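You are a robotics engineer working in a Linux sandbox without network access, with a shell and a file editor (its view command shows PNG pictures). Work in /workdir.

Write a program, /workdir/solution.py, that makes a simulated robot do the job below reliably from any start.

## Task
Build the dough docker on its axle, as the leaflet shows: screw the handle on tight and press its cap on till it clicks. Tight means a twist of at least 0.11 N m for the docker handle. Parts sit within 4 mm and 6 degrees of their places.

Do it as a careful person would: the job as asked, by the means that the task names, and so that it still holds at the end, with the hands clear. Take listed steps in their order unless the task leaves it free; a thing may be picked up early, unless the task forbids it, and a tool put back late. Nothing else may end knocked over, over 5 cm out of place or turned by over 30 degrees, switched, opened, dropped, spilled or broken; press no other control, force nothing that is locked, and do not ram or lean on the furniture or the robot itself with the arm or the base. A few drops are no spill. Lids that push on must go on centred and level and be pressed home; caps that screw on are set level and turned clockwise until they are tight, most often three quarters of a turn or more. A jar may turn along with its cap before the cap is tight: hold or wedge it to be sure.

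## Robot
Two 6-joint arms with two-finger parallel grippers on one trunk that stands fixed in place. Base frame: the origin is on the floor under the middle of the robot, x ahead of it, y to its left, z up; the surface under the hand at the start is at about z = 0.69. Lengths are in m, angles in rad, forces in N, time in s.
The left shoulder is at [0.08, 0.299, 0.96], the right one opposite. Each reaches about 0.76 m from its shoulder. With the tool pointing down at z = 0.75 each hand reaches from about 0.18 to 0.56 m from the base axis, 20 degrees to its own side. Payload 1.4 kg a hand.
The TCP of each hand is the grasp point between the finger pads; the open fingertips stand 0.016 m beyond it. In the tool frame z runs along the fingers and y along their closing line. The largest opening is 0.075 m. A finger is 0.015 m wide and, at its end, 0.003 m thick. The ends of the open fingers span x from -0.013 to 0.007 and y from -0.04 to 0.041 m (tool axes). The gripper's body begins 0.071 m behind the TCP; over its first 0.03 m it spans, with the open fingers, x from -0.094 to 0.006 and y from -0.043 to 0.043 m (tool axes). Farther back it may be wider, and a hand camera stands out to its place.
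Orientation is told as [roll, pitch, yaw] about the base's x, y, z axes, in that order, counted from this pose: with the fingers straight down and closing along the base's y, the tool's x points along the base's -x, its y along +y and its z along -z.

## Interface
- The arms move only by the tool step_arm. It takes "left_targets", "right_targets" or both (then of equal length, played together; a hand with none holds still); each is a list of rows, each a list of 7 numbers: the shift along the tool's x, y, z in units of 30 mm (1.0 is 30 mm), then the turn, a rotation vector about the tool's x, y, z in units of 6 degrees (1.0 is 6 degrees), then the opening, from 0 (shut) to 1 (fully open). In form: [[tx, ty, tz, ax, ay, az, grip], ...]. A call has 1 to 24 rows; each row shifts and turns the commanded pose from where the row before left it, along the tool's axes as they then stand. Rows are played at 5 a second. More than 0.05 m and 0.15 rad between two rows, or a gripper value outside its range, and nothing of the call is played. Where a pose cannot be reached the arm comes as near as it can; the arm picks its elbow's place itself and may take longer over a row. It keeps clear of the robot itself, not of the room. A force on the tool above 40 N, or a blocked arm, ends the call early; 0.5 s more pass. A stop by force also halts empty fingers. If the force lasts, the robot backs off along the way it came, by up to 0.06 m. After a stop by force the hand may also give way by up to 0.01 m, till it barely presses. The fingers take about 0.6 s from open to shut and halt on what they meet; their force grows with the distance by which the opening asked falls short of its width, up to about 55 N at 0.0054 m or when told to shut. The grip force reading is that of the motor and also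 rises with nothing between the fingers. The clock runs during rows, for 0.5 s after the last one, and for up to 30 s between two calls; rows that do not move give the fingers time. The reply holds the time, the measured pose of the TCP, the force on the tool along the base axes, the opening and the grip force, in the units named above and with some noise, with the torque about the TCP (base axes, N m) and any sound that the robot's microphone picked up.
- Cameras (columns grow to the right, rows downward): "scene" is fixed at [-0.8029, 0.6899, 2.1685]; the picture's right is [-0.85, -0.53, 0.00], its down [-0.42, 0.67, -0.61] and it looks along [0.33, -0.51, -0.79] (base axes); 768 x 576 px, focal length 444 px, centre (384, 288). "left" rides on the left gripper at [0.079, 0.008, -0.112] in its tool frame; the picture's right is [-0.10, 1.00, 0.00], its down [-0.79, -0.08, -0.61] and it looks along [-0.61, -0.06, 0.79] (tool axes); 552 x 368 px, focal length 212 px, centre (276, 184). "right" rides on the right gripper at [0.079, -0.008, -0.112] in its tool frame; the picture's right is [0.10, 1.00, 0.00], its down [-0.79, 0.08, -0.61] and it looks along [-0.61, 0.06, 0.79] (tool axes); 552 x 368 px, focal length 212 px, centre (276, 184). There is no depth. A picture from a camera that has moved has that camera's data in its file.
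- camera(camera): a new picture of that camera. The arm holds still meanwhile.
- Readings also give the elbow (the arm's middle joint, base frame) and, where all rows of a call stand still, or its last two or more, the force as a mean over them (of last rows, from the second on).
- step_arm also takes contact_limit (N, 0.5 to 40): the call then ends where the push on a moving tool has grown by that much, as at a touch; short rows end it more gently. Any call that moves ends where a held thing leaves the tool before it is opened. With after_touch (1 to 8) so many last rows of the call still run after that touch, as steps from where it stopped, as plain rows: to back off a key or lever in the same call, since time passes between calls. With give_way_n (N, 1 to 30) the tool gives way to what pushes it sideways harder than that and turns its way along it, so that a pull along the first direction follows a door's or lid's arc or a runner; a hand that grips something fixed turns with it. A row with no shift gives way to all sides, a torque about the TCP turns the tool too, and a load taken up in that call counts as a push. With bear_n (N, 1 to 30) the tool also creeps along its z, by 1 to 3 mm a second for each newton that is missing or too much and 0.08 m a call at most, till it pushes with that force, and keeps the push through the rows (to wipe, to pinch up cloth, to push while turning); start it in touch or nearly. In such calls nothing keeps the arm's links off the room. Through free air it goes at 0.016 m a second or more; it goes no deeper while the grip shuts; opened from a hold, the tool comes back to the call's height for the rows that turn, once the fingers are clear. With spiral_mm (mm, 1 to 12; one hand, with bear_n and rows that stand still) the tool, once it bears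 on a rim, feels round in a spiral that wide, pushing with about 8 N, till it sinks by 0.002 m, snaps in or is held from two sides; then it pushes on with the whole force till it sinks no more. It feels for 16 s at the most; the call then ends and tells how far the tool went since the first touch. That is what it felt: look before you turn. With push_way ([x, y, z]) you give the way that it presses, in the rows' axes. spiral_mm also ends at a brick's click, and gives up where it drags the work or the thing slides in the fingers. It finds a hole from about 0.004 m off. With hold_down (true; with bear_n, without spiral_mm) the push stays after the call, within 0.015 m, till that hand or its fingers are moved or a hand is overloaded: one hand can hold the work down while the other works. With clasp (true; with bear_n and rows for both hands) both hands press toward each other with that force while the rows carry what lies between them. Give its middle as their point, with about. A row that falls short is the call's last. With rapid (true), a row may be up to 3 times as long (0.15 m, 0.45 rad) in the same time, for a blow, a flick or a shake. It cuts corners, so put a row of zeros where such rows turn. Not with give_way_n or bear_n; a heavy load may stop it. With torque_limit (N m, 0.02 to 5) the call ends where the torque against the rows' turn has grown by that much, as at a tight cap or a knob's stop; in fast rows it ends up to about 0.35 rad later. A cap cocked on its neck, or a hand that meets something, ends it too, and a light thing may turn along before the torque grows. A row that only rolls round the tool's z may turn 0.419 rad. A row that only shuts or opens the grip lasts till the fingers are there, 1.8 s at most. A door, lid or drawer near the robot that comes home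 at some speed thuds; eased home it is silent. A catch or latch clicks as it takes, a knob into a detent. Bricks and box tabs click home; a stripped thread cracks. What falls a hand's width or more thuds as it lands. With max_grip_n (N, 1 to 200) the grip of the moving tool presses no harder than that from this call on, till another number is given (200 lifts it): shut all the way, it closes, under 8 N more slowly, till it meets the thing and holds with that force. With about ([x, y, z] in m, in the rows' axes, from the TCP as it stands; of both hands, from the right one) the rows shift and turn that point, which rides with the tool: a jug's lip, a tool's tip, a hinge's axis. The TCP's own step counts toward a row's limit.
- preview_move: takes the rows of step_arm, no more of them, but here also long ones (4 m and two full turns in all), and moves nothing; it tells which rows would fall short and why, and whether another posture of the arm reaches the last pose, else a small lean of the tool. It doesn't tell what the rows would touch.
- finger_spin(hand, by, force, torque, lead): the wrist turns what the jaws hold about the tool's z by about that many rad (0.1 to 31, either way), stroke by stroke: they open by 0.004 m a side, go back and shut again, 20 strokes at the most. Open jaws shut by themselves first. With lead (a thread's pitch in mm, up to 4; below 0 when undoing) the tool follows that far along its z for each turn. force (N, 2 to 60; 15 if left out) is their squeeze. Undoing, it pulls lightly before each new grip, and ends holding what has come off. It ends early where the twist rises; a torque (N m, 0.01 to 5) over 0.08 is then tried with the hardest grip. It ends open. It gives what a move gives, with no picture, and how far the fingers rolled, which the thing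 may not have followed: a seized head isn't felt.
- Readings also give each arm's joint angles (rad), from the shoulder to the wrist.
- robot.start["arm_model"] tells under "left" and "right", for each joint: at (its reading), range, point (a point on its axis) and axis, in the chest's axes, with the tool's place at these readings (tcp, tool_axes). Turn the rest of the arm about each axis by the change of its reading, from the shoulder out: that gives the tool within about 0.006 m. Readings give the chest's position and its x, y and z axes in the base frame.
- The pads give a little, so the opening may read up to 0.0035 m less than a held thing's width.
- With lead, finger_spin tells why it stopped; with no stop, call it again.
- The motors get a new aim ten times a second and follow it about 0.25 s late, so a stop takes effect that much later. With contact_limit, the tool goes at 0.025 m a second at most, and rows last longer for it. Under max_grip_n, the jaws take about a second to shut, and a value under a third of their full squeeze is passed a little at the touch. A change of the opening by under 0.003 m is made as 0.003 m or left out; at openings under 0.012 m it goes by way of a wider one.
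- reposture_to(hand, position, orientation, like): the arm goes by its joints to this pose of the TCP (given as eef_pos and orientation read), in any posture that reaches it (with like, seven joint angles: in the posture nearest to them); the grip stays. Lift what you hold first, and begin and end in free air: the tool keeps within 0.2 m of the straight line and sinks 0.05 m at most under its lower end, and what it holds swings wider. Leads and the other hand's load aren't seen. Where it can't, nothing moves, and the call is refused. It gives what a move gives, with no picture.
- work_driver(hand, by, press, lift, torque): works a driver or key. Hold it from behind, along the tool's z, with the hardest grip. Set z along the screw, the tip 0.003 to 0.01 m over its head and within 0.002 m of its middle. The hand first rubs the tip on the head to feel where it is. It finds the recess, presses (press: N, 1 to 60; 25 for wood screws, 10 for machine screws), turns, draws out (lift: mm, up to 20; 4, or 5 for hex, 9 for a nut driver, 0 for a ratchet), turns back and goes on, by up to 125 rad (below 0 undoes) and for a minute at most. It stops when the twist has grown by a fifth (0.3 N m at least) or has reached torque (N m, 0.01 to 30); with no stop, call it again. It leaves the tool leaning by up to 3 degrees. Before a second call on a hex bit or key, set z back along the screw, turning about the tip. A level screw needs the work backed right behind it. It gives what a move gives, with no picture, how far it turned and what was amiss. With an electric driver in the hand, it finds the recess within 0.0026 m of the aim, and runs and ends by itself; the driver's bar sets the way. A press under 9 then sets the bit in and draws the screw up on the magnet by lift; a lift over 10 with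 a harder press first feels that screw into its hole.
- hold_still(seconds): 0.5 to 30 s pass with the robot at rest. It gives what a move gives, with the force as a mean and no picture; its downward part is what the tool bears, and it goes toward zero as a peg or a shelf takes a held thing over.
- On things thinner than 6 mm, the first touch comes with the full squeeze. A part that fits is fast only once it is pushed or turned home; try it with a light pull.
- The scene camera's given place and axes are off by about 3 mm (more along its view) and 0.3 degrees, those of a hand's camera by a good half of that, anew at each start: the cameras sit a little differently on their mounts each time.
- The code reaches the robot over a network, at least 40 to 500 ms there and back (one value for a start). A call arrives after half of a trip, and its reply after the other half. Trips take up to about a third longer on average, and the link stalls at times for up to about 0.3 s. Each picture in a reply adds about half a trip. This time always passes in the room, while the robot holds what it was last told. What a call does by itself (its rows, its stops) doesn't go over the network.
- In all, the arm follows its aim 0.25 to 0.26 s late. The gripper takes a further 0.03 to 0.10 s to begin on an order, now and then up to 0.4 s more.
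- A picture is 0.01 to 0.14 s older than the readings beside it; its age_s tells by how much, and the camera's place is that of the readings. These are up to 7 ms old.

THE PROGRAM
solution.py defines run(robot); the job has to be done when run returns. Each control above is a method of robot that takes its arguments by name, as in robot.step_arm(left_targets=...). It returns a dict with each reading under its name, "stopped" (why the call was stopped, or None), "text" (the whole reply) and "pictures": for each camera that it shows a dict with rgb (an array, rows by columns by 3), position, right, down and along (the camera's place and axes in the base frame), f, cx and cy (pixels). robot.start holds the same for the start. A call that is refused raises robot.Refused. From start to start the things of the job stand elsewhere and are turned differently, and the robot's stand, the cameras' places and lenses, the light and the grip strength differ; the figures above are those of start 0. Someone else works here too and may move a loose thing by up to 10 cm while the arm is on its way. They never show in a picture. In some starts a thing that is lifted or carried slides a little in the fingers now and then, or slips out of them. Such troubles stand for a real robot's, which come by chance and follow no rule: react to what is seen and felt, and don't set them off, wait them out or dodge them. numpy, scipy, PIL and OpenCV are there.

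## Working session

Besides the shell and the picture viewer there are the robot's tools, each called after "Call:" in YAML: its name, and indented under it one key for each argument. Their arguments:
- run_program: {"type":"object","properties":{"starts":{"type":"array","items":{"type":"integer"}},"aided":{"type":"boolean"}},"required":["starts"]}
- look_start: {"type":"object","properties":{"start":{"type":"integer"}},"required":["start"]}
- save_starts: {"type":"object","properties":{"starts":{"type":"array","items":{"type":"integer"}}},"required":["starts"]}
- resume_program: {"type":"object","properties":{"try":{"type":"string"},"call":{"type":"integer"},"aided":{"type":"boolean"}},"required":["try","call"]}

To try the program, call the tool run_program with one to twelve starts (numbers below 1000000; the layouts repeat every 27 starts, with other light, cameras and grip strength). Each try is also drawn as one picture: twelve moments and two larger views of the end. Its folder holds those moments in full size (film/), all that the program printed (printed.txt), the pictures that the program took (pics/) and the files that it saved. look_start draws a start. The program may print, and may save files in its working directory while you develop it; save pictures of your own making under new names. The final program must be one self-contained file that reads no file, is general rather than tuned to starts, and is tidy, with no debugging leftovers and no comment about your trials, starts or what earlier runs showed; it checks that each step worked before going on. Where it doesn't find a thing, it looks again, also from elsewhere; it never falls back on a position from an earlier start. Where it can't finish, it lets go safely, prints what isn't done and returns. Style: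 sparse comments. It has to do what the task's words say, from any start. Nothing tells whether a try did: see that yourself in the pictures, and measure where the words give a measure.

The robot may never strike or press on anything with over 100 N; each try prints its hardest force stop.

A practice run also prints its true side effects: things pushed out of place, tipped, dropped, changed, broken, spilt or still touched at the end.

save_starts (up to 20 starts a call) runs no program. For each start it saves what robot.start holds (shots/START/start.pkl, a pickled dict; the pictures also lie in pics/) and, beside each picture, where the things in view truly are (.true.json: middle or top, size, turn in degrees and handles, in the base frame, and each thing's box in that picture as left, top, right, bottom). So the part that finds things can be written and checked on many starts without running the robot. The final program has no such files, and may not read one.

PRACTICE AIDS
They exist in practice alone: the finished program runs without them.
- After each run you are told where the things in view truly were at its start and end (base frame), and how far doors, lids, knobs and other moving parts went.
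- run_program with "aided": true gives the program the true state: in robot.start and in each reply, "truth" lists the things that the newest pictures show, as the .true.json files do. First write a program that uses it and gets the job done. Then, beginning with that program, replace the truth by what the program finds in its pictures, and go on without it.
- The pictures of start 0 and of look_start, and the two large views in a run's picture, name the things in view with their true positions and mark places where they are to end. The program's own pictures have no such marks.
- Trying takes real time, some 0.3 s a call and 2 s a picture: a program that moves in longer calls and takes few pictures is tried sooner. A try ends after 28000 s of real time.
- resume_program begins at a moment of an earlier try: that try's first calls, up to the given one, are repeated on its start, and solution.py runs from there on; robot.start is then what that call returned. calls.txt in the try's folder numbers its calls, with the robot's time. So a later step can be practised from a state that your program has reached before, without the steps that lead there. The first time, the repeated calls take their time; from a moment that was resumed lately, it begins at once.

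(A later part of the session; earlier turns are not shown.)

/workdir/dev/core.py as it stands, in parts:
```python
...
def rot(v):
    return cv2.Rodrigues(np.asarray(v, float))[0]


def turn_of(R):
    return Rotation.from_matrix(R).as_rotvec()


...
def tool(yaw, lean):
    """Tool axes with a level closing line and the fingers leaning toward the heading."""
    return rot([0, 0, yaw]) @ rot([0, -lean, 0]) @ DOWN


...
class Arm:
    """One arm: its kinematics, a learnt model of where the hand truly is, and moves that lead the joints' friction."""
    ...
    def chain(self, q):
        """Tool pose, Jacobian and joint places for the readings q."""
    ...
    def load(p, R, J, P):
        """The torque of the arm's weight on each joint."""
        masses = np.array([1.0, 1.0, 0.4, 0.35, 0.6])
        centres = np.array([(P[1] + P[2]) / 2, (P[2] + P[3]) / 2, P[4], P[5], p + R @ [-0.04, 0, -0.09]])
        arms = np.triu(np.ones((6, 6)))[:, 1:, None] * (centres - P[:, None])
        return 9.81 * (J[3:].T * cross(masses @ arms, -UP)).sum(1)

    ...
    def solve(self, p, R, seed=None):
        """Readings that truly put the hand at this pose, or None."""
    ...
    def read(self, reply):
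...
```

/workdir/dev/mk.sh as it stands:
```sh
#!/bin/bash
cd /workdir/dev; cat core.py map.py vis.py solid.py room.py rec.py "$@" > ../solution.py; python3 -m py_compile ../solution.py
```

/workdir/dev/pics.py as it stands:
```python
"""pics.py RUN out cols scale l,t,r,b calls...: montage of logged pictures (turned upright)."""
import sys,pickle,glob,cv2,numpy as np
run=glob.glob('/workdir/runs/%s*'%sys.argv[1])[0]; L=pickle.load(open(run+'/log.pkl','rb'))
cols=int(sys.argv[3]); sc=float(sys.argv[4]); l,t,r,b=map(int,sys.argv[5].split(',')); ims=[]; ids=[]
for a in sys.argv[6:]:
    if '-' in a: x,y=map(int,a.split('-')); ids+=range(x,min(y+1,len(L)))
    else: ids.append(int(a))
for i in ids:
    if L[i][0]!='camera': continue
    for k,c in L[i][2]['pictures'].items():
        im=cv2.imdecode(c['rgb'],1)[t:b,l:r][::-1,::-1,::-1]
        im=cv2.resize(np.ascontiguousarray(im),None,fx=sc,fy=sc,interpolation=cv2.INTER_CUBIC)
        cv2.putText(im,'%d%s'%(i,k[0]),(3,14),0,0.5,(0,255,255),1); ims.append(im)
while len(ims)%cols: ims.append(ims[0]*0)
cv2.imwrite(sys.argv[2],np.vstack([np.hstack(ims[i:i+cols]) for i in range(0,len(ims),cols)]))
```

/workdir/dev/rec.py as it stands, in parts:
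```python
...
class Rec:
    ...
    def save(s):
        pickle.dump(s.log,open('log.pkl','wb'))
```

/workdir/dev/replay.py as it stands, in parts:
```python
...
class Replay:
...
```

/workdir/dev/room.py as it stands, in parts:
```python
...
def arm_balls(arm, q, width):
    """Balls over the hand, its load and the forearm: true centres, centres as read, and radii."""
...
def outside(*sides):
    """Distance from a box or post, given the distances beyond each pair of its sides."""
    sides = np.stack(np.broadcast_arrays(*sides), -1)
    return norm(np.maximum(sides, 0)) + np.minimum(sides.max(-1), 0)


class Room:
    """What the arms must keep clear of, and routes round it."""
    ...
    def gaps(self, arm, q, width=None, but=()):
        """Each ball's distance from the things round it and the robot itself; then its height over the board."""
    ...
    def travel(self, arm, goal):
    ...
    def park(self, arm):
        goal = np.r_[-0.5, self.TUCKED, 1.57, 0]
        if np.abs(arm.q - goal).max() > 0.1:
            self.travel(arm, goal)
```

```bash
cd /workdir/runs; sed -n 698,721p 021_start34/notes.txt | cut -c1-170; sed -n 569,584p 021_start38/notes.txt | cut -c1-170; cd ../dev; python3 pics.py 021_start34 /tmp/a.png 4 1.3 136,60,416,270 832-860; python3 pics.py 021_start38 /tmp/b.png 4 1.3 136,60,416,270 736-756; python3 -c "
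import cv2,numpy as np
cv2.imwrite('/tmp/v135.png',np.vstack([cv2.imread('/tmp/a.png'),cv2.imread('/tmp/b.png')]))"
```

```text
[831] plan cap [ 0.4867 -0.0574  0.7078] 0.017 ('left', 0.4227, 0.55)
[834]    solid block 0.5137 [ 2.3 -0.1]
[834]    target 0.7264 (np.True_, array([1.6988, 2.2364]))
[834] look left 1 1 0.2688
[839] land (-1.5 -1.9 -0.1) (0.9 -0.9 -0.8) (1.5 -0.7 -0.4) (1.0 0.4 -1.1) (0.8 -0.8 -1.6) (0.8 -0.7 -0.2) (1.3 -0.3 0.0) (1.4 -1.2 -1.7) (1.5 -1.1 -0.2) (0.3 -0.1 0.7) (
[839] landed [-1.1214  0.1709  0.6007] tip 1.6 [-3.7  2.5  5.1] TRUE flange d=[ 29.  -95.3 -71.1] yaw -101.0 tilt 0
[840]    solid block 0.6662 [ 7.8 -7.4]
[840]    target 0.6947 (np.False_, array([-0.9361, -0.1735]))
[840] look left 0 0 
[840] TROUBLE the cap is not where it was
[842] search cap [ 0.4867 -0.0573  0.702 ]
[847]    solid block 0.5414 [-1.7 -0.7]
[847]    new cap [ 0.4873 -0.0578  0.708 ] 0.5894
[847] look right 1 1 0.0
[847] plan cap [ 0.4873 -0.0578  0.708 ] 0.0168 ('left', 0.4228, 0.55)
[853]    solid block 0.5073 [ 2.9 -1.9]
[853]    target 0.7364 (np.True_, array([ 0.2176, -0.3531]))
[853] look left 1 1 0.2854
[859] land (-0.4 -9.4 25.2) (-0.2 1.5 19.3) (-0.0 1.6 15.7) 9.3/2/3.2/[-5.5 5.7] 8.7/18/5.1/[-0.1 0.1] 8.3/19/5.5/[-0.1 0.0]
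[859] landed [ 0.1495 -0.7821  0.2405] tip 1.3 [-4.4  2.9  5.5] TRUE cap d=[-1.1 -1.7 -0. ] yaw 135.0 tilt 0
[860]    solid block 0.5486 [ 5.6 -1.5]
[860]    target 0.7157 (np.False_, array([ 0.7411, -0.7293]))
[860] look left 0 0 
[860] TROUBLE the cap is not where it was
[735] plan cap [0.4631 0.0622 0.7076] 0.0223 ('left', 0.9069, 0.48)
[738]    solid block 0.542 [ 3.1 -0.8]
[738]    target 0.6845 (np.True_, array([0.5   , 0.5825]))
[738] look left 1 1 0.0412
[745] land (-1.8 0.1 -0.4) (1.3 -0.7 -0.8) (0.6 0.6 -0.7) (0.3 -1.0 -1.3) (1.3 -1.7 -1.4) (1.1 -1.9 -3.0) (1.0 -1.6 0.1) (0.3 -1.9 -1.0) (0.9 -1.4 -0.4) (1.2 -1.1 -0.4) (
[745] landed [ 2.4433 -6.5586 11.4922] tip 12.0 [-0.9  1.   6.6] TRUE cap d=[ 1.3  6.7 -3.4] yaw 110.0 tilt 14
[746]    solid block 0.5455 [ 3.7 -0.9]
[746]    target 0.7407 (np.True_, array([2.285, 1.877]))
[746] look left 1 1 0.204
[746] seen [ 0.73   -7.9109 11.3414] 11.8633
[755] land (0.6 1.6 11.9) (0.7 1.5 12.6) (0.7 1.5 12.6) (2.0 -5.1 8.7) (2.0 3.0 16.4) (1.9 -0.3 13.7) (1.2 -0.3 13.7) (0.4 -0.3 13.8) 9.4/0/1.5/[-5.5 4.1] 7.9/20/7.8/[-0.
[755] landed [ 0.4714  0.0193 -0.2962] tip 0.9 [-1.8  0.6  7.8] TRUE cap d=[ 0.5  8.5 -0.4] yaw 114.0 tilt 0
[756]    solid block 0.5518 [ 2.2 -1.1]
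[756]    target 0.7781 (np.False_, array([-0.998, -0.41 ]))
[756] look left 0 0 
[756] TROUBLE the cap is not where it was
```

View /tmp/v135.png

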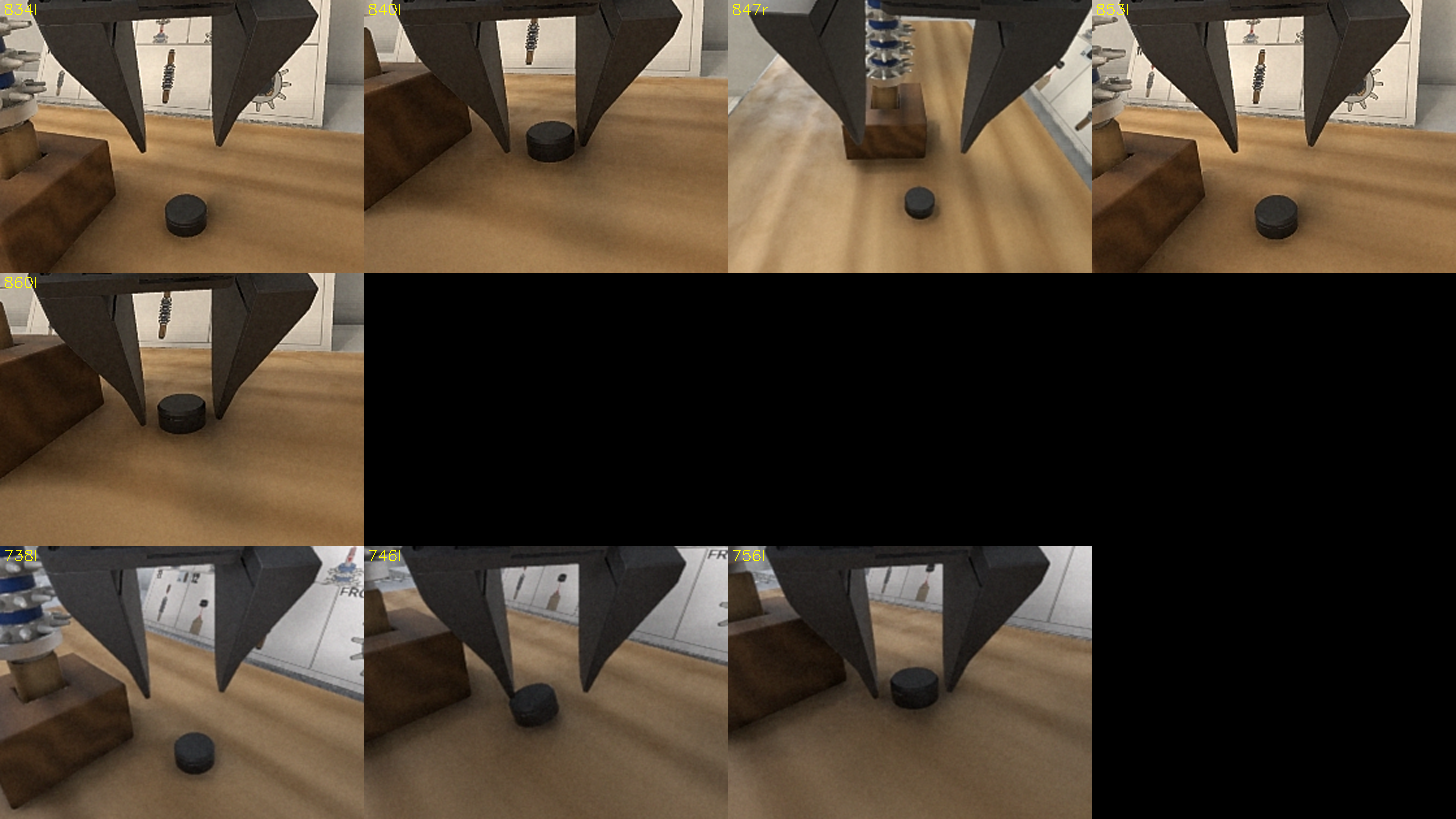

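```bash
cd /workdir/runs; grep -E "^\[5[5-8]" 021_start33/notes.txt | cut -c1-420 | tail -32; echo; grep -E "^\[(79|8[01])" 021_start45/notes.txt | cut -c1-260 | head -36
```

```text
[56] hover (0, 0.011) [0.5128 0.1385 0.919 ] TRUE flange d=[  -3.2   -6.5 -118. ] yaw -117.0 tilt 1
[58] gauge (-2.2 -1.0 4.3) (-1.6 -0.8 4.6) (-0.4 -0.9 4.5) 8.3/13/3.4/[-0.8 0.3] 8.2/18/4.7/[0.0 0.1]
[58] gauged -0.7909
[579] land (-1.1 5.6 -2.9) (-0.3 0.4 8.8) 5.0/0/3.3/[-3.6 -1.0] 4.9/9/4.1/[-0.1 -0.1] 4.8/11/4.7/[0.5 0.1] 4.8/9/4.0/[2.0 0.5] 4.7/8/3.1/[1.0 0.5] 4.6/12/3.3/[0.1 0.3] 4.6/8/4.6/[2.3 0.5] 4.8/10/4.7/[0.9 0.3] 4.6/3/4.1/[2.3 0.6] 4.8/2/3.7/[1.3 0.3] 4.7/2/3.2/[1.2 0.3] 4.8/1/3.7/[1.5 0.4] 4.8/0/3.1/[1.5 0.5] 4.8/0/3.9/[1.6 0.4] 4.7/0/3.7/[1.9 0.5] 4.4/0/4.2/[1.8 0.6] 4.7/0/4.1/[1.4 0.4] 4.6/6/3.5/[0.1 0.0] 4.6/7/3.8/[
[579] landed [101.2345  11.7925 123.1457] tip 119.1 [-4.4 -0.8 16.4] TRUE wheel d=[-47.  -17.    8.5] yaw -37.0 tilt 14
[580] shut 0.0314 [64.0819 16.899  27.6305] [0.8 0.5 2.9]
[581] STOP step_arm stopped in row 8 (left hand): the arm was blocked; the commanded pose is now the measured one
[581] TEXT step_arm stopped in row 8 (left hand): the arm was blocked; the commanded pose is now the measured one
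[581] TROUBLE the hand was stopped
[581] put [ 0.3612 -0.0044  0.7065] -0.791 0.0269
[582] STOP step_arm stopped in row 4 (left hand): the arm was blocked; the commanded pose is now the measured one
[582] TEXT step_arm stopped in row 4 (left hand): the arm was blocked; the commanded pose is now the measured one
[582] TROUBLE the arm was stopped
[583] STOP step_arm stopped in row 1 (left hand): the arm was blocked; the commanded pose is now the measured one
[583] TEXT step_arm stopped in row 1 (left hand): the arm was blocked; the commanded pose is now the measured one
[583] TROUBLE the hand was stopped
[584] STOP step_arm stopped in row 1 (left hand): the arm was blocked; the commanded pose is now the measured one
[584] TEXT step_arm stopped in row 1 (left hand): the arm was blocked; the commanded pose is now the measured one
[584] TROUBLE the hand was stopped
[585] STOP step_arm stopped in row 1 (left hand): the arm was blocked; the commanded pose is now the measured one
[585] TEXT step_arm stopped in row 1 (left hand): the arm was blocked; the commanded pose is now the measured one
[585] TROUBLE the hand was stopped
[586] STOP step_arm stopped in row 1 (left hand): the arm was blocked; the commanded pose is now the measured one
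[586] TEXT step_arm stopped in row 1 (left hand): the arm was blocked; the commanded pose is now the measured one
[586] TROUBLE the hand was stopped
[587] STOP step_arm stopped in row 1 (left hand): the arm was blocked; the commanded pose is now the measured one
[587] TEXT step_arm stopped in row 1 (left hand): the arm was blocked; the commanded pose is now the measured one
[587] TROUBLE the hand was stopped
[588] STOP step_arm stopped in row 1 (left hand): the arm was blocked; the commanded pose is now the measured one
[588] TEXT step_arm stopped in row 1 (left hand): the arm was blocked; the commanded pose is now the measured one
[588] TROUBLE the hand was stopped
[588] END

[79] hover (0, 0) [0.4134 0.133  0.919 ] TRUE flange d=[   3.4   -7.  -121. ] yaw -89.0 tilt 1
[790] STOP step_arm stopped in row 5 (left hand): the torque grew by the amount asked; the commanded pose is now the measured one
[790] TEXT step_arm stopped in row 5 (left hand): the torque grew by the amount asked; the commanded pose is now the measured one
[790] stroke 0.2445 0.2166 2 [-0.9834  3.1536 -0.925 ] 0.0259 [-1.2  0.6  1.8] [ 0.02 -0.03  0.17]
[794]    solid mounted 0.2594 [2.6 1.1]
[794] look left 1 1 0.75
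[794] tight [0.4144 0.1335 0.9422] 0.2827 TRUE handle d=[ 5.4 -6.5  0.2] yaw 17.0 tilt 0
[794] plan cap [0.504  0.1291 0.7078] 0.0182 ('left', -1.9673, 0.7)
[799]    solid block 0.5373 [-0.3  0.2]
[799]    target 0.6047 (np.True_, array([0.9875, 1.4922]))
[799] look left 2 1 0.2523
[803] land (-2.9 1.7 0.3) (-0.6 1.7 0.5) (1.5 -2.3 -0.2) (1.6 -2.0 -1.0) (2.0 -1.1 -0.5) (0.9 -2.4 -0.8) (0.9 -1.3 0.4) (0.7 -1.3 -1.1) (0.8 -2.6 -1.4) (1.2 -1.6 -0.7) (1.1 -0.4 -1.1) (1.1 -0.7 0.4) (0.3 -1.5 -0.7) (-0.3 -2.6 -1.2) (0.5 -0.7 0.2) (1.3 -0.9 -1.
[803] landed [0.0351 2.0045 0.5809] tip 1.3 [-1.2  1.6  4.8] TRUE flange d=[ 94.9 -11.6 -71.2] yaw -95.0 tilt 0
[804]    solid block 0.5437 [-1.9  0.1]
[804]    target 0.4764 (np.False_, array([1.8306, 0.6782]))
[804] look left 0 0 
[804] TROUBLE the cap is not where it was
[806] plan cap [0.2072 0.1297 0.708 ] 0.0188 ('left', -2.2978, 0.6)
[808] TEXT step_arm left hand out of reach, approached as far as the arm can: row 17 (row 17: the arm would meet the robot's body; short by 0.004 m and 0.035 rad)
[808] TROUBLE the arm was stopped
[808] plan cap [ 0.5472 -0.2884  0.708 ] 0.0655 ('right', 0.0238, 0.35)
[814]    target 0.6882 (False, array([12.8753,  8.5148]))
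[814] look right 1 0 
[814] TROUBLE the cap is not where it was
[814] plan cap [0.2072 0.1297 0.708 ] 0.0188 ('left', -2.2978, 0.6)
[818] TEXT step_arm left hand out of reach, approached as far as the arm can: row 12 (row 12: the arm would meet the robot's body; short by 0.008 m and 0.052 rad)
[818] TROUBLE the arm was stopped
[818] plan cap [0.2072 0.1297 0.708 ] 0.0188 ('left', -2.2978, 0.6)
[819] TEXT step_arm left hand out of reach, approached as far as the arm can: row 3 (row 3: the arm would meet the robot's body; short by 0.006 m and 0.035 rad)
[819] TROUBLE the arm was stopped
[819] plan cap [0.2072 0.1297 0.708 ] 0.0188 ('left', -2.2978, 0.6)
```

```bash
cd /workdir/runs; grep -E "^\[(4[5-9][0-9]|5[0-7][0-9])\]" 021_start33/notes.txt | cut -c1-330 | tail -22; cd ../dev; python3 pics.py 021_start33 /tmp/v136.png 4 1.3 136,60,416,270 440-580
```

```text
[518] stacked spacer 1.0 TRUE ring d=[ 3.  -4.7  0.5] yaw -176.0 tilt 0
[518] plan wheel [0.6807 0.4534 0.7065] 0.022 ('left', 0.1275, 0.7)
[521]    target 0.6304 (np.True_, array([1.6726, 0.4107]))
[521] look left 1 1 0.6309
[525] land (-2.4 -6.6 10.9) (-1.4 -1.8 9.9) 7.5/16/1.6/[-4.9 -1.3] 6.9/22/3.6/[-0.5 -0.1]
[525] landed [-3.3437 -1.8185  9.8124] tip -0.1 [-1.2 -0.1  3.6] TRUE wheel d=[ 4.2 -3.5  0.5] yaw -37.0 tilt 0
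[529]    target 0.7626 (np.True_, array([0.5688, 1.0344]))
[529] look left 1 1 0.2328
[529] touch -0.0944
[529] seen [-0.4978 -1.2349 17.9187] 12.7401
[536] land (0.0 0.0 0.0) (-0.0 1.4 2.7) (-0.1 1.5 5.8) (-1.2 -5.5 12.7) (-0.6 -2.9 7.1) (-0.6 -1.7 8.0) (-0.7 -1.5 6.5) (-0.6 -0.7 7.4) 5.1/14/2.6/[-4.4 -1.2] 5.0/19/3.6/[0.5 0.1] 4.7/23/4.2/[0.5 0.2]
[536] landed [-1.2326 -0.7188  2.9316] tip -2.3 [-2.4 -0.8  4.2] TRUE wheel d=[ 8.6 -2.4  0.5] yaw -36.0 tilt 0
[537]    target 0.8051 (np.True_, array([-1.0774, -2.0193]))
[537] look left 1 1 0.4709
[537] seen [ 3.7768 -0.1318  2.9657] -2.1905
[545] land (-0.5 4.7 -2.2) (-0.6 -0.9 10.0) 5.7/3/1.9/[-4.3 -1.1] 4.9/5/3.4/[0.2 0.0] 4.7/7/3.3/[0.5 0.1] 4.5/9/4.0/[1.0 0.3] 4.5/12/3.3/[0.2 0.0] 4.3/17/4.1/[0.1 -0.0] 4.0/23/4.5/[0.1 -0.0]
[545] landed [ 0.7785 -0.5717  2.1957] tip -3.0 [-2.7  0.3  4.5] TRUE wheel d=[ 6.7 -2.7  0.5] yaw -36.0 tilt 0
[546]    target 0.8037 (np.True_, array([-1.0334, -3.8508]))
[546] look left 1 1 1.4087
[546] seen [ 4.4282 -0.6644  2.3203] -2.8797
[579] land (-1.1 5.6 -2.9) (-0.3 0.4 8.8) 5.0/0/3.3/[-3.6 -1.0] 4.9/9/4.1/[-0.1 -0.1] 4.8/11/4.7/[0.5 0.1] 4.8/9/4.0/[2.0 0.5] 4.7/8/3.1/[1.0 0.5] 4.6/12/3.3/[0.1 0.3] 4.6/8/4.6/[2.3 0.5] 4.8/10/4.7/[0.9 0.3] 4.6/3/4.1/[2.3 0.6] 4.8/2/3.7/[1.3 0.3] 4.7/2/3.2/[1.2 0.3] 4.8/1/3.7/[1.5 0.4] 4.8/0/3.1/[1.5 0.5] 4.8/0/3.9/[1.6 0.4] 4
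[579] landed [101.2345  11.7925 123.1457] tip 119.1 [-4.4 -0.8 16.4] TRUE wheel d=[-47.  -17.    8.5] yaw -37.0 tilt 14
```

View /tmp/v136.png

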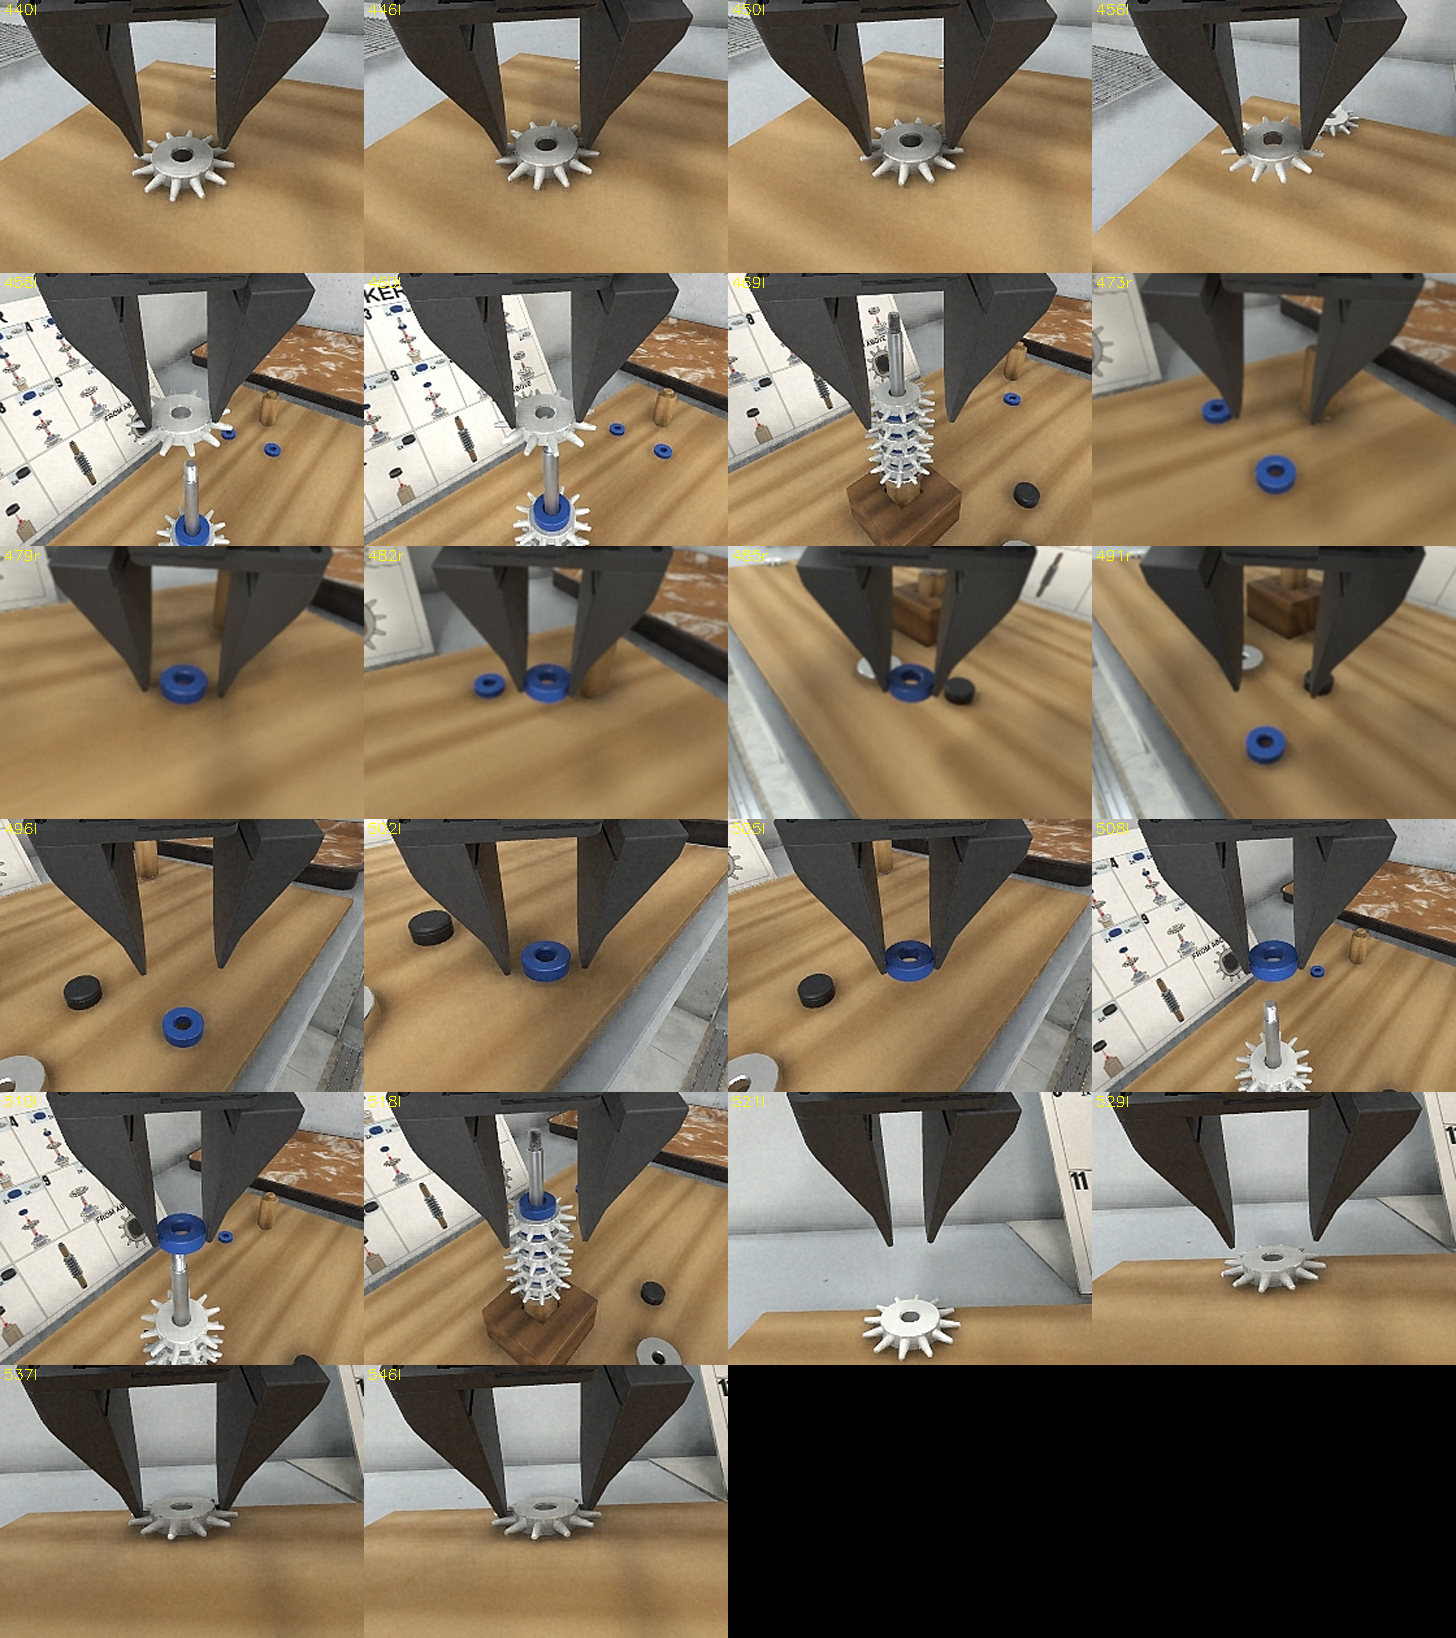

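```bash
cd /workdir/runs; for s in 29 31 32 34 36 38 40 41 42 43 45; do echo "== $s"; grep -E "\] stroke" 021_start$s/notes.txt | python3 -c "
import sys,re
o=[];tot=0
for l in sys.stdin:
    v=[float(x) for x in re.findall(r'-?\d+\.?\d*(?:e-?\d+)?',l)]
    tot+=v[1]-v[2]; o.append('%.1f/%d/%.2f'%(v[1]-v[2],v[3],v[-1]))
print(' '.join(o),'total %.2f turns'%(tot/6.283))"; grep -E "heard|pushed|pressed" 021_start$s/notes.txt | cut -c1-140 | tr '\n' ';' | sed 's/TEXT step_arm//g'; echo; done
```

```text
== 29
1.6/0/0.07 1.6/0/0.04 1.6/0/0.04 1.6/0/0.03 1.6/0/0.05 1.6/0/0.05 1.6/0/0.07 1.6/0/0.05 1.6/0/0.07 1.6/0/0.06 1.6/0/0.07 1.6/0/0.05 1.6/0/0.06 1.6/0/0.07 1.6/0/0.22 0.1/1/0.11 0.0/2/0.14 total 3.77 turns
[1036]  heard: snap;[1037] pushed 1 [0.4703 0.0394 0.9749] [-3.7  0.4  3.6];
== 31
1.6/0/0.06 1.6/0/0.06 1.6/0/0.07 1.6/0/0.02 1.6/0/0.03 1.6/0/0.04 1.6/0/0.07 1.6/0/0.06 1.6/0/0.07 1.6/0/0.08 1.6/0/0.04 1.6/0/0.05 1.6/0/0.06 1.6/0/0.08 1.6/0/0.25 0.1/1/0.06 0.1/2/0.06 total 3.78 turns
[956]  heard: snap;[957] pushed 1 [ 0.4662 -0.0161  0.9749] [-2.8  2.1  2.1];
== 32
1.2/0/0.10 1.6/0/0.10 1.6/0/0.08 1.6/0/0.05 1.6/0/0.07 1.6/0/0.08 1.6/0/0.06 1.6/0/0.04 1.6/0/0.03 1.6/0/0.03 1.6/0/0.06 1.6/0/0.05 1.6/0/0.07 1.6/0/0.03 1.6/0/0.06 1.6/0/0.23 0.1/1/0.04 0.0/2/0.07 total 3.95 turns

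== 34
1.6/0/0.05 1.6/0/0.06 1.6/0/0.04 1.6/0/0.03 1.6/0/0.04 1.6/0/0.03 1.6/0/0.06 1.6/0/0.06 1.6/0/0.05 1.6/0/0.04 1.6/0/0.08 1.6/0/0.04 1.6/0/0.04 1.6/0/0.04 1.6/0/0.26 0.1/1/0.13 0.1/2/0.12 total 3.79 turns

== 36
1.5/0/0.06 1.6/0/0.04 1.6/0/0.04 1.6/0/0.05 1.6/0/0.03 1.6/0/0.07 1.6/0/0.05 1.6/0/0.06 1.6/0/0.04 1.6/0/0.04 1.6/0/0.03 1.6/0/0.05 1.6/0/0.02 1.6/0/0.04 1.5/0/0.24 0.2/1/0.01 0.0/2/0.04 total 3.77 turns
[824]  heard: snap;[825] pushed 1 [0.4144 0.1381 0.9753] [-2.1  0.1  2.5];
== 38
1.4/0/0.05 1.6/0/0.07 1.6/0/0.04 1.6/0/0.07 1.6/0/0.05 1.6/0/0.02 1.6/0/0.04 1.6/0/0.05 1.6/0/0.08 1.6/0/0.05 1.6/0/0.07 1.6/0/0.04 1.6/0/0.04 1.6/0/0.06 1.6/0/0.07 1.6/0/0.25 0.1/1/0.09 1.5/0/0.11 0.1/1/0.00 0.1/2/0.01 total 4.24 turns

== 40
1.6/0/0.00 1.6/0/0.02 1.6/0/0.05 1.6/0/0.05 1.6/0/0.05 1.6/0/0.02 1.6/0/0.02 1.6/0/0.08 1.6/0/0.05 1.6/0/0.05 1.6/0/0.04 1.6/0/0.04 1.6/0/0.05 1.6/0/0.05 1.5/0/0.25 0.1/1/0.25 0.0/2/0.19 total 3.77 turns
[838]  heard: snap;[839] pushed 1 [0.5115 0.0858 0.9756] [-3.   0.3  3.6];
== 41
1.6/0/0.03 1.6/0/0.05 1.6/0/0.06 1.6/0/0.05 1.6/0/0.03 1.6/0/0.05 1.6/0/0.04 1.6/0/0.06 1.6/0/0.01 1.6/0/0.06 1.6/0/0.05 1.6/0/0.06 1.6/0/0.08 1.6/0/0.04 1.5/0/0.23 0.1/1/0.10 1.5/0/0.14 1.6/0/0.22 0.1/1/0.01 1.5/0/0.07 1.6/0/0.12 0.1/1/0.04 1.5/0/0.16 0.2/1/0.12 1.4/0/0.25 0.1/1/0.01 0.0/2/0.07 total 5.28 turns
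[1038]  heard: snap;[1039] pushed 1 [0.4566 0.0404 0.9736] [-2.5  1.8  2.5];
== 42
1.5/0/0.05 1.6/0/0.03 1.6/0/0.06 1.6/0/0.09 1.6/0/0.05 1.6/0/0.05 1.6/0/0.07 1.6/0/0.06 1.6/0/0.03 1.6/0/0.04 1.6/0/0.04 1.6/0/0.08 1.6/0/0.07 1.6/0/0.07 1.6/0/0.26 0.1/1/0.01 1.4/0/0.08 0.1/1/0.00 0.0/2/0.03 total 4.01 turns
[946]  heard: snap;[947] pushed 1 [0.4624 0.0925 0.9753] [-2.4  1.5  2.8];
== 43
1.6/0/0.02 1.6/0/0.06 1.6/0/0.02 1.6/0/0.04 1.6/0/0.02 1.6/0/0.03 1.6/0/0.11 1.6/0/0.04 1.6/0/0.03 1.6/0/0.04 1.6/0/0.06 1.6/0/0.03 1.6/0/0.06 1.6/0/0.06 1.6/0/0.22 0.1/1/0.03 0.0/2/0.12 total 3.77 turns
[792]  heard: snap;[793] pushed 1 [0.464  0.0851 0.9755] [-3.2  1.5  3.1];
== 45
1.5/0/0.06 1.6/0/0.09 1.6/0/0.05 1.6/0/0.07 1.6/0/0.07 1.6/0/0.07 1.6/0/0.02 1.6/0/0.05 1.6/0/0.07 1.6/0/0.05 1.6/0/0.07 1.6/0/0.03 1.6/0/0.05 1.6/0/0.04 1.6/0/0.24 0.2/1/0.15 1.4/0/0.06 0.1/1/0.11 0.0/2/0.17 total 4.02 turns
[293]  heard: thud | stopped in row 12 (left hand): the held thing left the tool; the commanded pose is now the measured one;
```

```bash
cd /workdir/runs; python3 - <<'E'
import pickle,glob,numpy as np
for s in (29,31,32,33,34,36,38,40,41,42,43,45):
    L=pickle.load(open(f'021_start{s}/log.pkl','rb')); seen={}; caps=[]
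    for n,kw,r in L:
        for t in r.get('truth') or []:
            seen.setdefault(t['name'],t)
    ax=np.array(seen['docker axle']['centre']) if 'docker axle' in seen else None
    if s==29:
        for k,t in seen.items(): print(t)
    print(s,s%27,ax,seen['handle cap']['centre'],(np.array(seen['handle cap']['centre'])-ax)[:2].round(3), seen.get('long wooden board',{}).get('size'),seen.get('long wooden board',{}).get('centre'))
E
for s in 29 31 32 33 34 36 38 41 42 43 45; do grep -m1 -B0 -A6 "TROUBLE the [a-z]* is not where" 021_start$s/notes.txt | grep -E "TROUBLE|search|new|plan" | cut -c1-80| tr '\n' ' '; echo; done
```

```text
{'name': 'end flange', 'centre': [0.354, 0.075, 0.706], 'size': [0.04, 0.038, 0.009], 'yaw': -90.0, 'tilt': 0, 'foot_top_z': [0.702, 0.711]}
{'name': 'pin wheel', 'centre': [0.399, 0.238, 0.706], 'size': [0.056, 0.056, 0.009], 'yaw': -7.0, 'tilt': 0, 'foot_top_z': [0.702, 0.711]}
{'name': 'spacer ring', 'centre': [0.569, -0.07, 0.706], 'size': [0.026, 0.025, 0.008], 'yaw': -56.0, 'tilt': 0, 'foot_top_z': [0.702, 0.71]}
{'name': 'docker handle', 'centre': [0.534, -0.285, 0.737], 'size': [0.027, 0.027, 0.07], 'yaw': -90.0, 'tilt': 0, 'foot_top_z': [0.702, 0.772]}
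{'name': 'handle cap', 'centre': [0.427, -0.101, 0.708], 'size': [0.026, 0.026, 0.012], 'yaw': -176.0, 'tilt': 0, 'foot_top_z': [0.702, 0.714]}
{'name': 'long wooden board', 'centre': [0.459, 0.04, 0.718], 'size': [0.84, 0.38, 0.057], 'yaw': -90.0, 'tilt': 0, 'foot_top_z': [0.69, 0.747]}
{'name': 'docker axle', 'centre': [0.459, 0.04, 0.81], 'size': [0.026, 0.026, 0.217], 'yaw': -90.0, 'tilt': 0, 'foot_top_z': [0.702, 0.919]}
{'name': 'floured tray', 'centre': [0.548, -0.619, 0.707], 'size': [0.378, 0.548, 0.035], 'yaw': -91.0, 'tilt': 0, 'foot_top_z': [0.69, 0.725]}
{'name': 'docker leaflet', 'centre': [0.764, 0.039, 0.823], 'size': [0.42, 0.193, 0.265], 'yaw': -89.0, 'tilt': 0, 'foot_top_z': [0.69, 0.955]}
29 2 [0.459 0.04  0.81 ] [0.427, -0.101, 0.708] [-0.032 -0.141] [0.84, 0.38, 0.057] [0.459, 0.04, 0.718]
31 4 [ 0.459 -0.01   0.81 ] [0.377, -0.152, 0.708] [-0.082 -0.142] [0.84, 0.38, 0.057] [0.459, -0.01, 0.718]
32 5 [0.409 0.14  0.81 ] [0.476, 0.165, 0.708] [0.067 0.025] [0.84, 0.38, 0.057] [0.409, 0.14, 0.718]
33 6 [0.509 0.14  0.81 ] [0.437, 0.027, 0.708] [-0.072 -0.113] [0.84, 0.38, 0.057] [0.509, 0.14, 0.718]
34 7 [0.459 0.04  0.81 ] [0.488, -0.056, 0.708] [ 0.029 -0.096] [0.84, 0.38, 0.057] [0.459, 0.04, 0.718]
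36 9 [0.409 0.14  0.81 ] [0.344, -0.024, 0.708] [-0.065 -0.164] [0.84, 0.38, 0.057] [0.409, 0.14, 0.718]
38 11 [0.409 0.14  0.81 ] [0.463, 0.055, 0.708] [ 0.054 -0.085] [0.84, 0.38, 0.057] [0.409, 0.14, 0.718]
40 13 [0.509 0.09  0.81 ] [0.493, -0.041, 0.708] [-0.016 -0.131] [0.84, 0.38, 0.057] [0.509, 0.09, 0.718]
41 14 [0.459 0.04  0.81 ] [0.39, -0.125, 0.708] [-0.069 -0.165] [0.84, 0.38, 0.057] [0.459, 0.04, 0.718]
42 15 [0.459 0.09  0.81 ] [0.397, -0.064, 0.708] [-0.062 -0.154] [0.84, 0.38, 0.057] [0.459, 0.09, 0.718]
43 16 [0.459 0.09  0.81 ] [0.42, -0.04, 0.708] [-0.039 -0.13 ] [0.84, 0.38, 0.057] [0.459, 0.09, 0.718]
45 18 [0.409 0.14  0.81 ] [0.5, 0.137, 0.708] [ 0.091 -0.003] [0.84, 0.38, 0.057] [0.409, 0.14, 0.718]
[123] TROUBLE the spacer is not where it was [125] search spacer [ 0.5173 -0.0632  0.702 ] [130]    new spacer [ 0.5635 -0.0305  0.706 ] 0.4679 [130] plan spacer [ 0.5664 -0.0283  0.706 ] 0.0223 ('right', 0.9724, 0.5) 
[46] TROUBLE the flange is not where it was [48] plan flange [ 0.3508 -0.0575  0.7064] 0.0302 ('left', -0.8881, 0.45) 
[282] TROUBLE the wheel is not where it was [284] plan wheel [0.295  0.4081 0.7065] 0.0207 ('left', 0.6937, 0.38) 
[139] TROUBLE the spacer is not where it was [139] search spacer [0.4852 0.0216 0.702 ] [141]    new spacer [ 0.4382 -0.0287  0.706 ] 0.6122 [141] plan spacer [0.622  0.0301 0.7059] 0.0191 ('left', -0.1279, 0.7) 
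[840] TROUBLE the cap is not where it was [842] search cap [ 0.4867 -0.0573  0.702 ] [847]    new cap [ 0.4873 -0.0578  0.708 ] 0.5894 [847] plan cap [ 0.4873 -0.0578  0.708 ] 0.0168 ('left', 0.4228, 0.55) 
[94] TROUBLE the wheel is not where it was [96] search wheel [0.3434 0.2579 0.702 ] [98]    new wheel [0.4363 0.2762 0.7065] 0.4056 [98] plan wheel [0.4372 0.2757 0.7065] 0.0208 ('left', -0.2894, 0.38) 
[153] TROUBLE the wheel is not where it was [155] plan wheel [0.561  0.2907 0.7065] 0.0618 ('left', -0.2687, 0.38) 
[159] TROUBLE the wheel is not where it was [159] plan wheel [0.3164 0.0875 0.7065] 0.0261 ('left', -0.5539, 0.38) 
[43] TROUBLE the flange is not where it was [45] search flange [0.355 0.128 0.702] [47]    new flange [0.3556 0.1277 0.7065] 0.5322 [47] plan flange [0.354  0.1284 0.7065] 0.0362 ('left', -0.529, 0.38) 
[162] TROUBLE the wheel is not where it was [164] search wheel [0.3789 0.2873 0.702 ] [166]    new wheel [0.4114 0.3369 0.7065] 0.4142 [166] plan wheel [0.4875 0.3123 0.7065] 0.0536 ('left', -0.2196, 0.38) 
[441] TROUBLE the spacer is not where it was [441] plan spacer [ 0.4503 -0.0772  0.706 ] 0.0431 ('left', -0.7682, 0.38) 
```

```bash
cd /workdir/dev; cat > /tmp/t21.py <<'E'
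import sys; sys.path.insert(0,'/workdir/dev'); from replay import *
import glob,os
run=glob.glob('/workdir/runs/%s*'%sys.argv[1])[0]; os.chdir('/tmp'); G=load()
warmth=G['warmth']; old=G['Find'].plausible; out=[]
def pl(s,limit=0.78):
    ok=old(s,limit)
    if s.misfit<5 and (limit>0.8 or ok and s.kind=='cap'): out.append((s.kind,limit,bool(ok),round(float(s.misfit),2),round(float(warmth(s.ground)),2),round(float(warmth(s.colour)),2),round(float(warmth(s.side)),2),round(float(s.colour.sum()/s.ground.sum()),2),round(float(s.side.sum()/s.ground.sum()),2),tuple(s.p[:2].round(3).tolist()),R.i))
    return ok
G['Find'].plausible=pl
G['Rec'].note=lambda *a:None
R=Replay(run)
try: G['run'](R)
except End as e: print(e)
pickle.dump(out,open('/tmp/pl_%s.pkl'%sys.argv[1],'wb'))
for o in out:
    if o[0]=='cap' or not o[2]: print(*o)
E
(timeout 560 python3 /tmp/t21.py 021_start34 > /tmp/o34.txt &  timeout 560 python3 /tmp/t21.py 021_start45 > /tmp/o45.txt; wait); cat /tmp/o34.txt | cut -c1-100 | head -32; echo; cat /tmp/o45.txt | cut -c1-100| head -40
```

```text
call 377 differs: camera, logged rightjaws
cap 0.78 True 0.59 0.78 0.16 0.72 0.49 0.23 (0.485, -0.056) 13
cap 0.78 True 0.57 0.75 0.15 0.79 0.51 0.25 (0.486, -0.057) 15
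cap 0.78 True 0.62 0.76 0.15 0.66 0.53 0.26 (0.487, -0.055) 17
cap 0.78 True 0.59 0.76 0.2 0.55 0.4 0.28 (0.488, -0.057) 20
cap 0.78 True 0.48 0.7 0.13 0.39 0.5 0.29 (0.488, -0.047) 27
cap 0.78 True 0.54 0.7 0.09 0.56 0.51 0.29 (0.481, -0.057) 29
cap 0.78 True 0.57 0.7 0.08 0.74 0.5 0.25 (0.483, -0.058) 31
cap 0.78 True 0.57 0.72 0.1 0.47 0.51 0.27 (0.483, -0.059) 33
cap 0.78 True 0.52 0.71 0.07 0.49 0.52 0.27 (0.485, -0.059) 36
cap 0.78 True 0.52 0.71 0.23 0.98 0.54 0.19 (0.479, -0.053) 40
cap 0.78 True 0.56 0.77 0.15 0.63 0.49 0.22 (0.485, -0.058) 52
cap 0.78 True 0.54 0.77 0.13 0.63 0.47 0.21 (0.486, -0.059) 54
cap 0.78 True 0.5 0.75 0.13 0.54 0.49 0.24 (0.486, -0.059) 64
cap 0.78 True 0.58 0.78 0.14 0.46 0.5 0.28 (0.485, -0.059) 66
cap 0.78 True 0.49 0.76 0.13 0.56 0.49 0.26 (0.485, -0.059) 101
cap 0.78 True 0.56 0.78 0.15 0.66 0.49 0.21 (0.485, -0.059) 103
cap 0.78 True 0.68 0.73 0.06 0.42 0.56 0.48 (0.482, -0.062) 124
cap 0.78 True 0.55 0.72 0.06 0.42 0.55 0.45 (0.486, -0.06) 134
cap 0.78 True 0.61 0.67 0.06 0.36 0.55 0.25 (0.483, -0.061) 137
cap 0.78 True 0.65 0.73 0.15 0.41 0.55 0.2 (0.487, -0.06) 148
cap 0.78 True 0.66 0.71 0.14 0.46 0.54 0.2 (0.487, -0.06) 157
cap 0.78 True 0.58 0.77 0.15 0.64 0.46 0.23 (0.485, -0.058) 159
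cap 0.78 True 0.55 0.77 0.15 0.59 0.45 0.2 (0.486, -0.059) 161
cap 0.78 True 0.56 0.77 0.14 0.5 0.46 0.25 (0.484, -0.059) 197
cap 0.78 True 0.57 0.76 0.12 0.52 0.46 0.2 (0.486, -0.059) 199
cap 0.78 True 0.66 0.68 0.05 0.34 0.58 0.37 (0.486, -0.06) 213
cap 0.78 True 0.67 0.7 0.05 0.39 0.59 0.37 (0.486, -0.059) 222
cap 0.78 True 0.66 0.67 0.06 0.33 0.57 0.26 (0.487, -0.059) 225
cap 0.78 True 0.63 0.66 0.08 0.36 0.53 0.24 (0.487, -0.06) 231
cap 0.78 True 0.68 0.73 0.12 0.46 0.54 0.22 (0.487, -0.059) 236
cap 0.78 True 0.67 0.74 0.14 0.42 0.53 0.24 (0.487, -0.058) 245

call 38 differs: leftjaws, logged camera
cap 0.78 True 0.5 0.6 0.06 0.38 0.57 0.28 (0.498, 0.12) 5
cap 0.78 True 0.56 0.64 0.1 0.56 0.51 0.51 (0.491, 0.14) 9
cap 0.78 True 0.71 0.62 0.14 0.56 0.48 0.75 (0.495, 0.134) 13
cap 0.78 True 0.59 0.66 0.07 0.62 0.53 0.39 (0.499, 0.132) 15
cap 0.78 True 0.59 0.61 0.05 0.59 0.48 0.38 (0.502, 0.134) 18
cap 0.78 True 0.54 0.55 0.02 0.42 0.5 0.18 (0.502, 0.131) 27
cap 0.78 True 0.52 0.56 0.02 0.39 0.47 0.14 (0.502, 0.126) 31
```

```bash
cd /workdir/dev; cat > /tmp/t22.py <<'E'
import sys; sys.path.insert(0,'/workdir/dev'); from replay import *
import glob
G=load(); globals().update({k:v for k,v in G.items() if k[0]!='_'})
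np.set_printoptions(precision=3,suppress=True,linewidth=200)
L=pickle.load(open('/workdir/runs/021_start45/log.pkl','rb'))
class Rb: pass
rb=Rb(); rb.start=L[0][2]; arms=[Arm(rb,'left'),Arm(rb,'right')]; room=Room(arms); a=arms[0]
print(a.limits)
for i in (807,808,818,819,820):
    r=L[i][2]; a.read(r); a.grip=0.5
    print(i,[l for l in r['text'].split('\n') if 'reach' in l], a.q, r['left_eef_pos'], r['left_elbow'], a.chain(a.q)[3][3:])
    c,rd,rad=arm_balls(a,a.q,0.04); g=room.gaps(a,a.q,0.04,['arm','axle'])[0]
    x,y,z=rd.T
    gs=np.array([outside(x - 0.145, np.abs(y) - 0.47, np.abs(z - 0.845) - 0.045), np.hypot(x + 0.08, y) - 0.05, outside(np.hypot(x - 0.06, np.abs(y) - 0.3) - 0.055, np.abs(z - 0.95) - 0.06)])-rad
    print('   ',gs.min(1),gs.argmin(1),rd[gs[0].argmin()])
    print('   aim',np.array(L[i][1]['left_targets']).shape)
E
python3 /tmp/t22.py; grep -h "would meet" /workdir/runs/*/notes.txt | cut -c1-170 | sort | uniq | head
```

```text
[[-2.583  3.019]
 [-1.536  2.059]
 [ 0.035  3.054]
 [-1.536  1.536]
 [ 0.035  3.107]
 [-2.059  2.059]]
807 [] [ 0.008  0.849  1.934  1.214  0.821 -1.821] [0.2573, 0.2164, 0.7705] [0.278, 0.298, 1.134] [[0.42  0.297 0.926]
 [0.39  0.297 0.848]
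 [0.345 0.274 0.861]]
    [0.086 0.324 0.144] [1 1 7] [0.233 0.213 0.778]
   aim (24, 7)
808 ["left hand out of reach, approached as far as the arm can: row 17 (row 17: the arm would meet the robot's body; short by 0.004 m and 0.035 rad)"] [ 0.51   0.3    2.461  0.577  0.934 -1.767] [0.2096, 0.1426, 0.7764] [0.146, 0.252, 1.2119] [[0.274 0.18  1.007]
 [0.295 0.169 0.927]
 [0.246 0.172 0.907]]
    [0.026 0.237 0.107] [11 11 22] [0.188 0.146 0.895]
   aim (21, 7)
818 ["left hand out of reach, approached as far as the arm can: row 12 (row 12: the arm would meet the robot's body; short by 0.008 m and 0.052 rad)"] [ 0.499  0.274  2.473  0.564  0.975 -1.733] [0.2153, 0.1501, 0.7772] [0.1399, 0.256, 1.214] [[0.272 0.185 1.011]
 [0.295 0.172 0.931]
 [0.247 0.176 0.909]]
    [0.028 0.241 0.104] [11 11 22] [0.191 0.148 0.895]
   aim (16, 7)
819 ["left hand out of reach, approached as far as the arm can: row 3 (row 3: the arm would meet the robot's body; short by 0.006 m and 0.035 rad)"] [ 0.499  0.276  2.474  0.563  0.975 -1.737] [0.215, 0.1501, 0.7768] [0.141, 0.256, 1.214] [[0.272 0.185 1.011]
 [0.295 0.172 0.931]
 [0.247 0.176 0.909]]
    [0.028 0.24  0.104] [11 11 22] [0.19  0.149 0.895]
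   aim (8, 7)
820 ["left hand out of reach, approached as far as the arm can: row 1 (row 1: the arm would meet the robot's body; short by 0.003 m and 0.017 rad)"] [ 0.499  0.276  2.475  0.562  0.974 -1.737] [0.2148, 0.15, 0.7767] [0.141, 0.256, 1.214] [[0.271 0.185 1.01 ]
 [0.294 0.172 0.931]
 [0.246 0.176 0.909]]
    [0.027 0.24  0.104] [11 11 22] [0.19  0.149 0.895]
   aim (8, 7)
[40] TEXT step_arm left hand out of reach, approached as far as the arm can: row 13 (row 13: the arm would meet the robot's body; short by 0.008 m and 0.035 rad)
[41] TEXT step_arm left hand out of reach, approached as far as the arm can: row 1 (row 1: the arm would meet the robot's body; short by 0.004 m and 0.017 rad)
[808] TEXT step_arm left hand out of reach, approached as far as the arm can: row 17 (row 17: the arm would meet the robot's body; short by 0.004 m and 0.035 rad)
[818] TEXT step_arm left hand out of reach, approached as far as the arm can: row 12 (row 12: the arm would meet the robot's body; short by 0.008 m and 0.052 rad)
[819] TEXT step_arm left hand out of reach, approached as far as the arm can: row 3 (row 3: the arm would meet the robot's body; short by 0.006 m and 0.035 rad)
[820] TEXT step_arm left hand out of reach, approached as far as the arm can: row 1 (row 1: the arm would meet the robot's body; short by 0.003 m and 0.017 rad)
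[821] TEXT step_arm left hand out of reach, approached as far as the arm can: row 3 (row 3: the arm would meet the robot's body; short by 0.005 m and 0.035 rad)
[822] TEXT step_arm left hand out of reach, approached as far as the arm can: row 2 (row 2: the arm would meet the robot's body; short by 0.003 m and 0.017 rad)
```

```bash
cd /workdir/dev; cat > x5.py <<'E'


def run(robot):
    robot = Rec(robot)
    arms = [Arm(robot, 'left'), Arm(robot, 'right')]
    room = Room(arms); a = arms[0]
    room.travel(arms[1], np.r_[arms[1].q[0], Room.TUCKED, 1.57, 0]); room.park(arms[1])
    room.travel(a, a.solve(np.array([0.4, 0.25, 0.85]), tool(0, 0.2)))
    dice = np.random.default_rng(1); out = []
    while len(out) < 420:
        yaw, lean, roll = dice.uniform(-2.8, 2.8), dice.uniform(-0.2, 0.8), dice.choice([0, 0, 0.35, -0.35])
        R = rot([0, 0, yaw]) @ rot([roll, 0, 0]) @ tool(0, lean)
        y, z = dice.uniform(0.0, 0.5), dice.choice([0.72, 0.72, 0.775])
        qs = []
        for x in 0.34 - 0.01 * np.arange(19):
            q = a.solve(np.array([x, y, z]), R, qs[-1] if qs else None)
            if q is None: break
            qs.append(q)
        if len(qs) < 8: continue
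        aims = list(np.linspace(a.aim, qs[0], 6)[1:-1]) + qs
        rows = []; p, Rr = a.chain(a.aim)[:2]
        for q in aims:
            at, axes = a.chain(q)[:2]
            rows.append([*map(float, (at - p) @ Rr / 0.03), *map(float, turn_of(Rr.T @ axes) / np.radians(6)), 0.5]); p, Rr = at, axes
        try: text = robot._r.preview_move(left_targets=rows)['text']
        except robot.Refused as e: text = 'REFUSED %s' % e
        out.append((yaw, lean, roll, y, z, aims, text))
    pickle.dump(out, open('prev.pkl', 'wb')); robot.save()
E
./mk.sh x5.py
```

```text
(no output)
```

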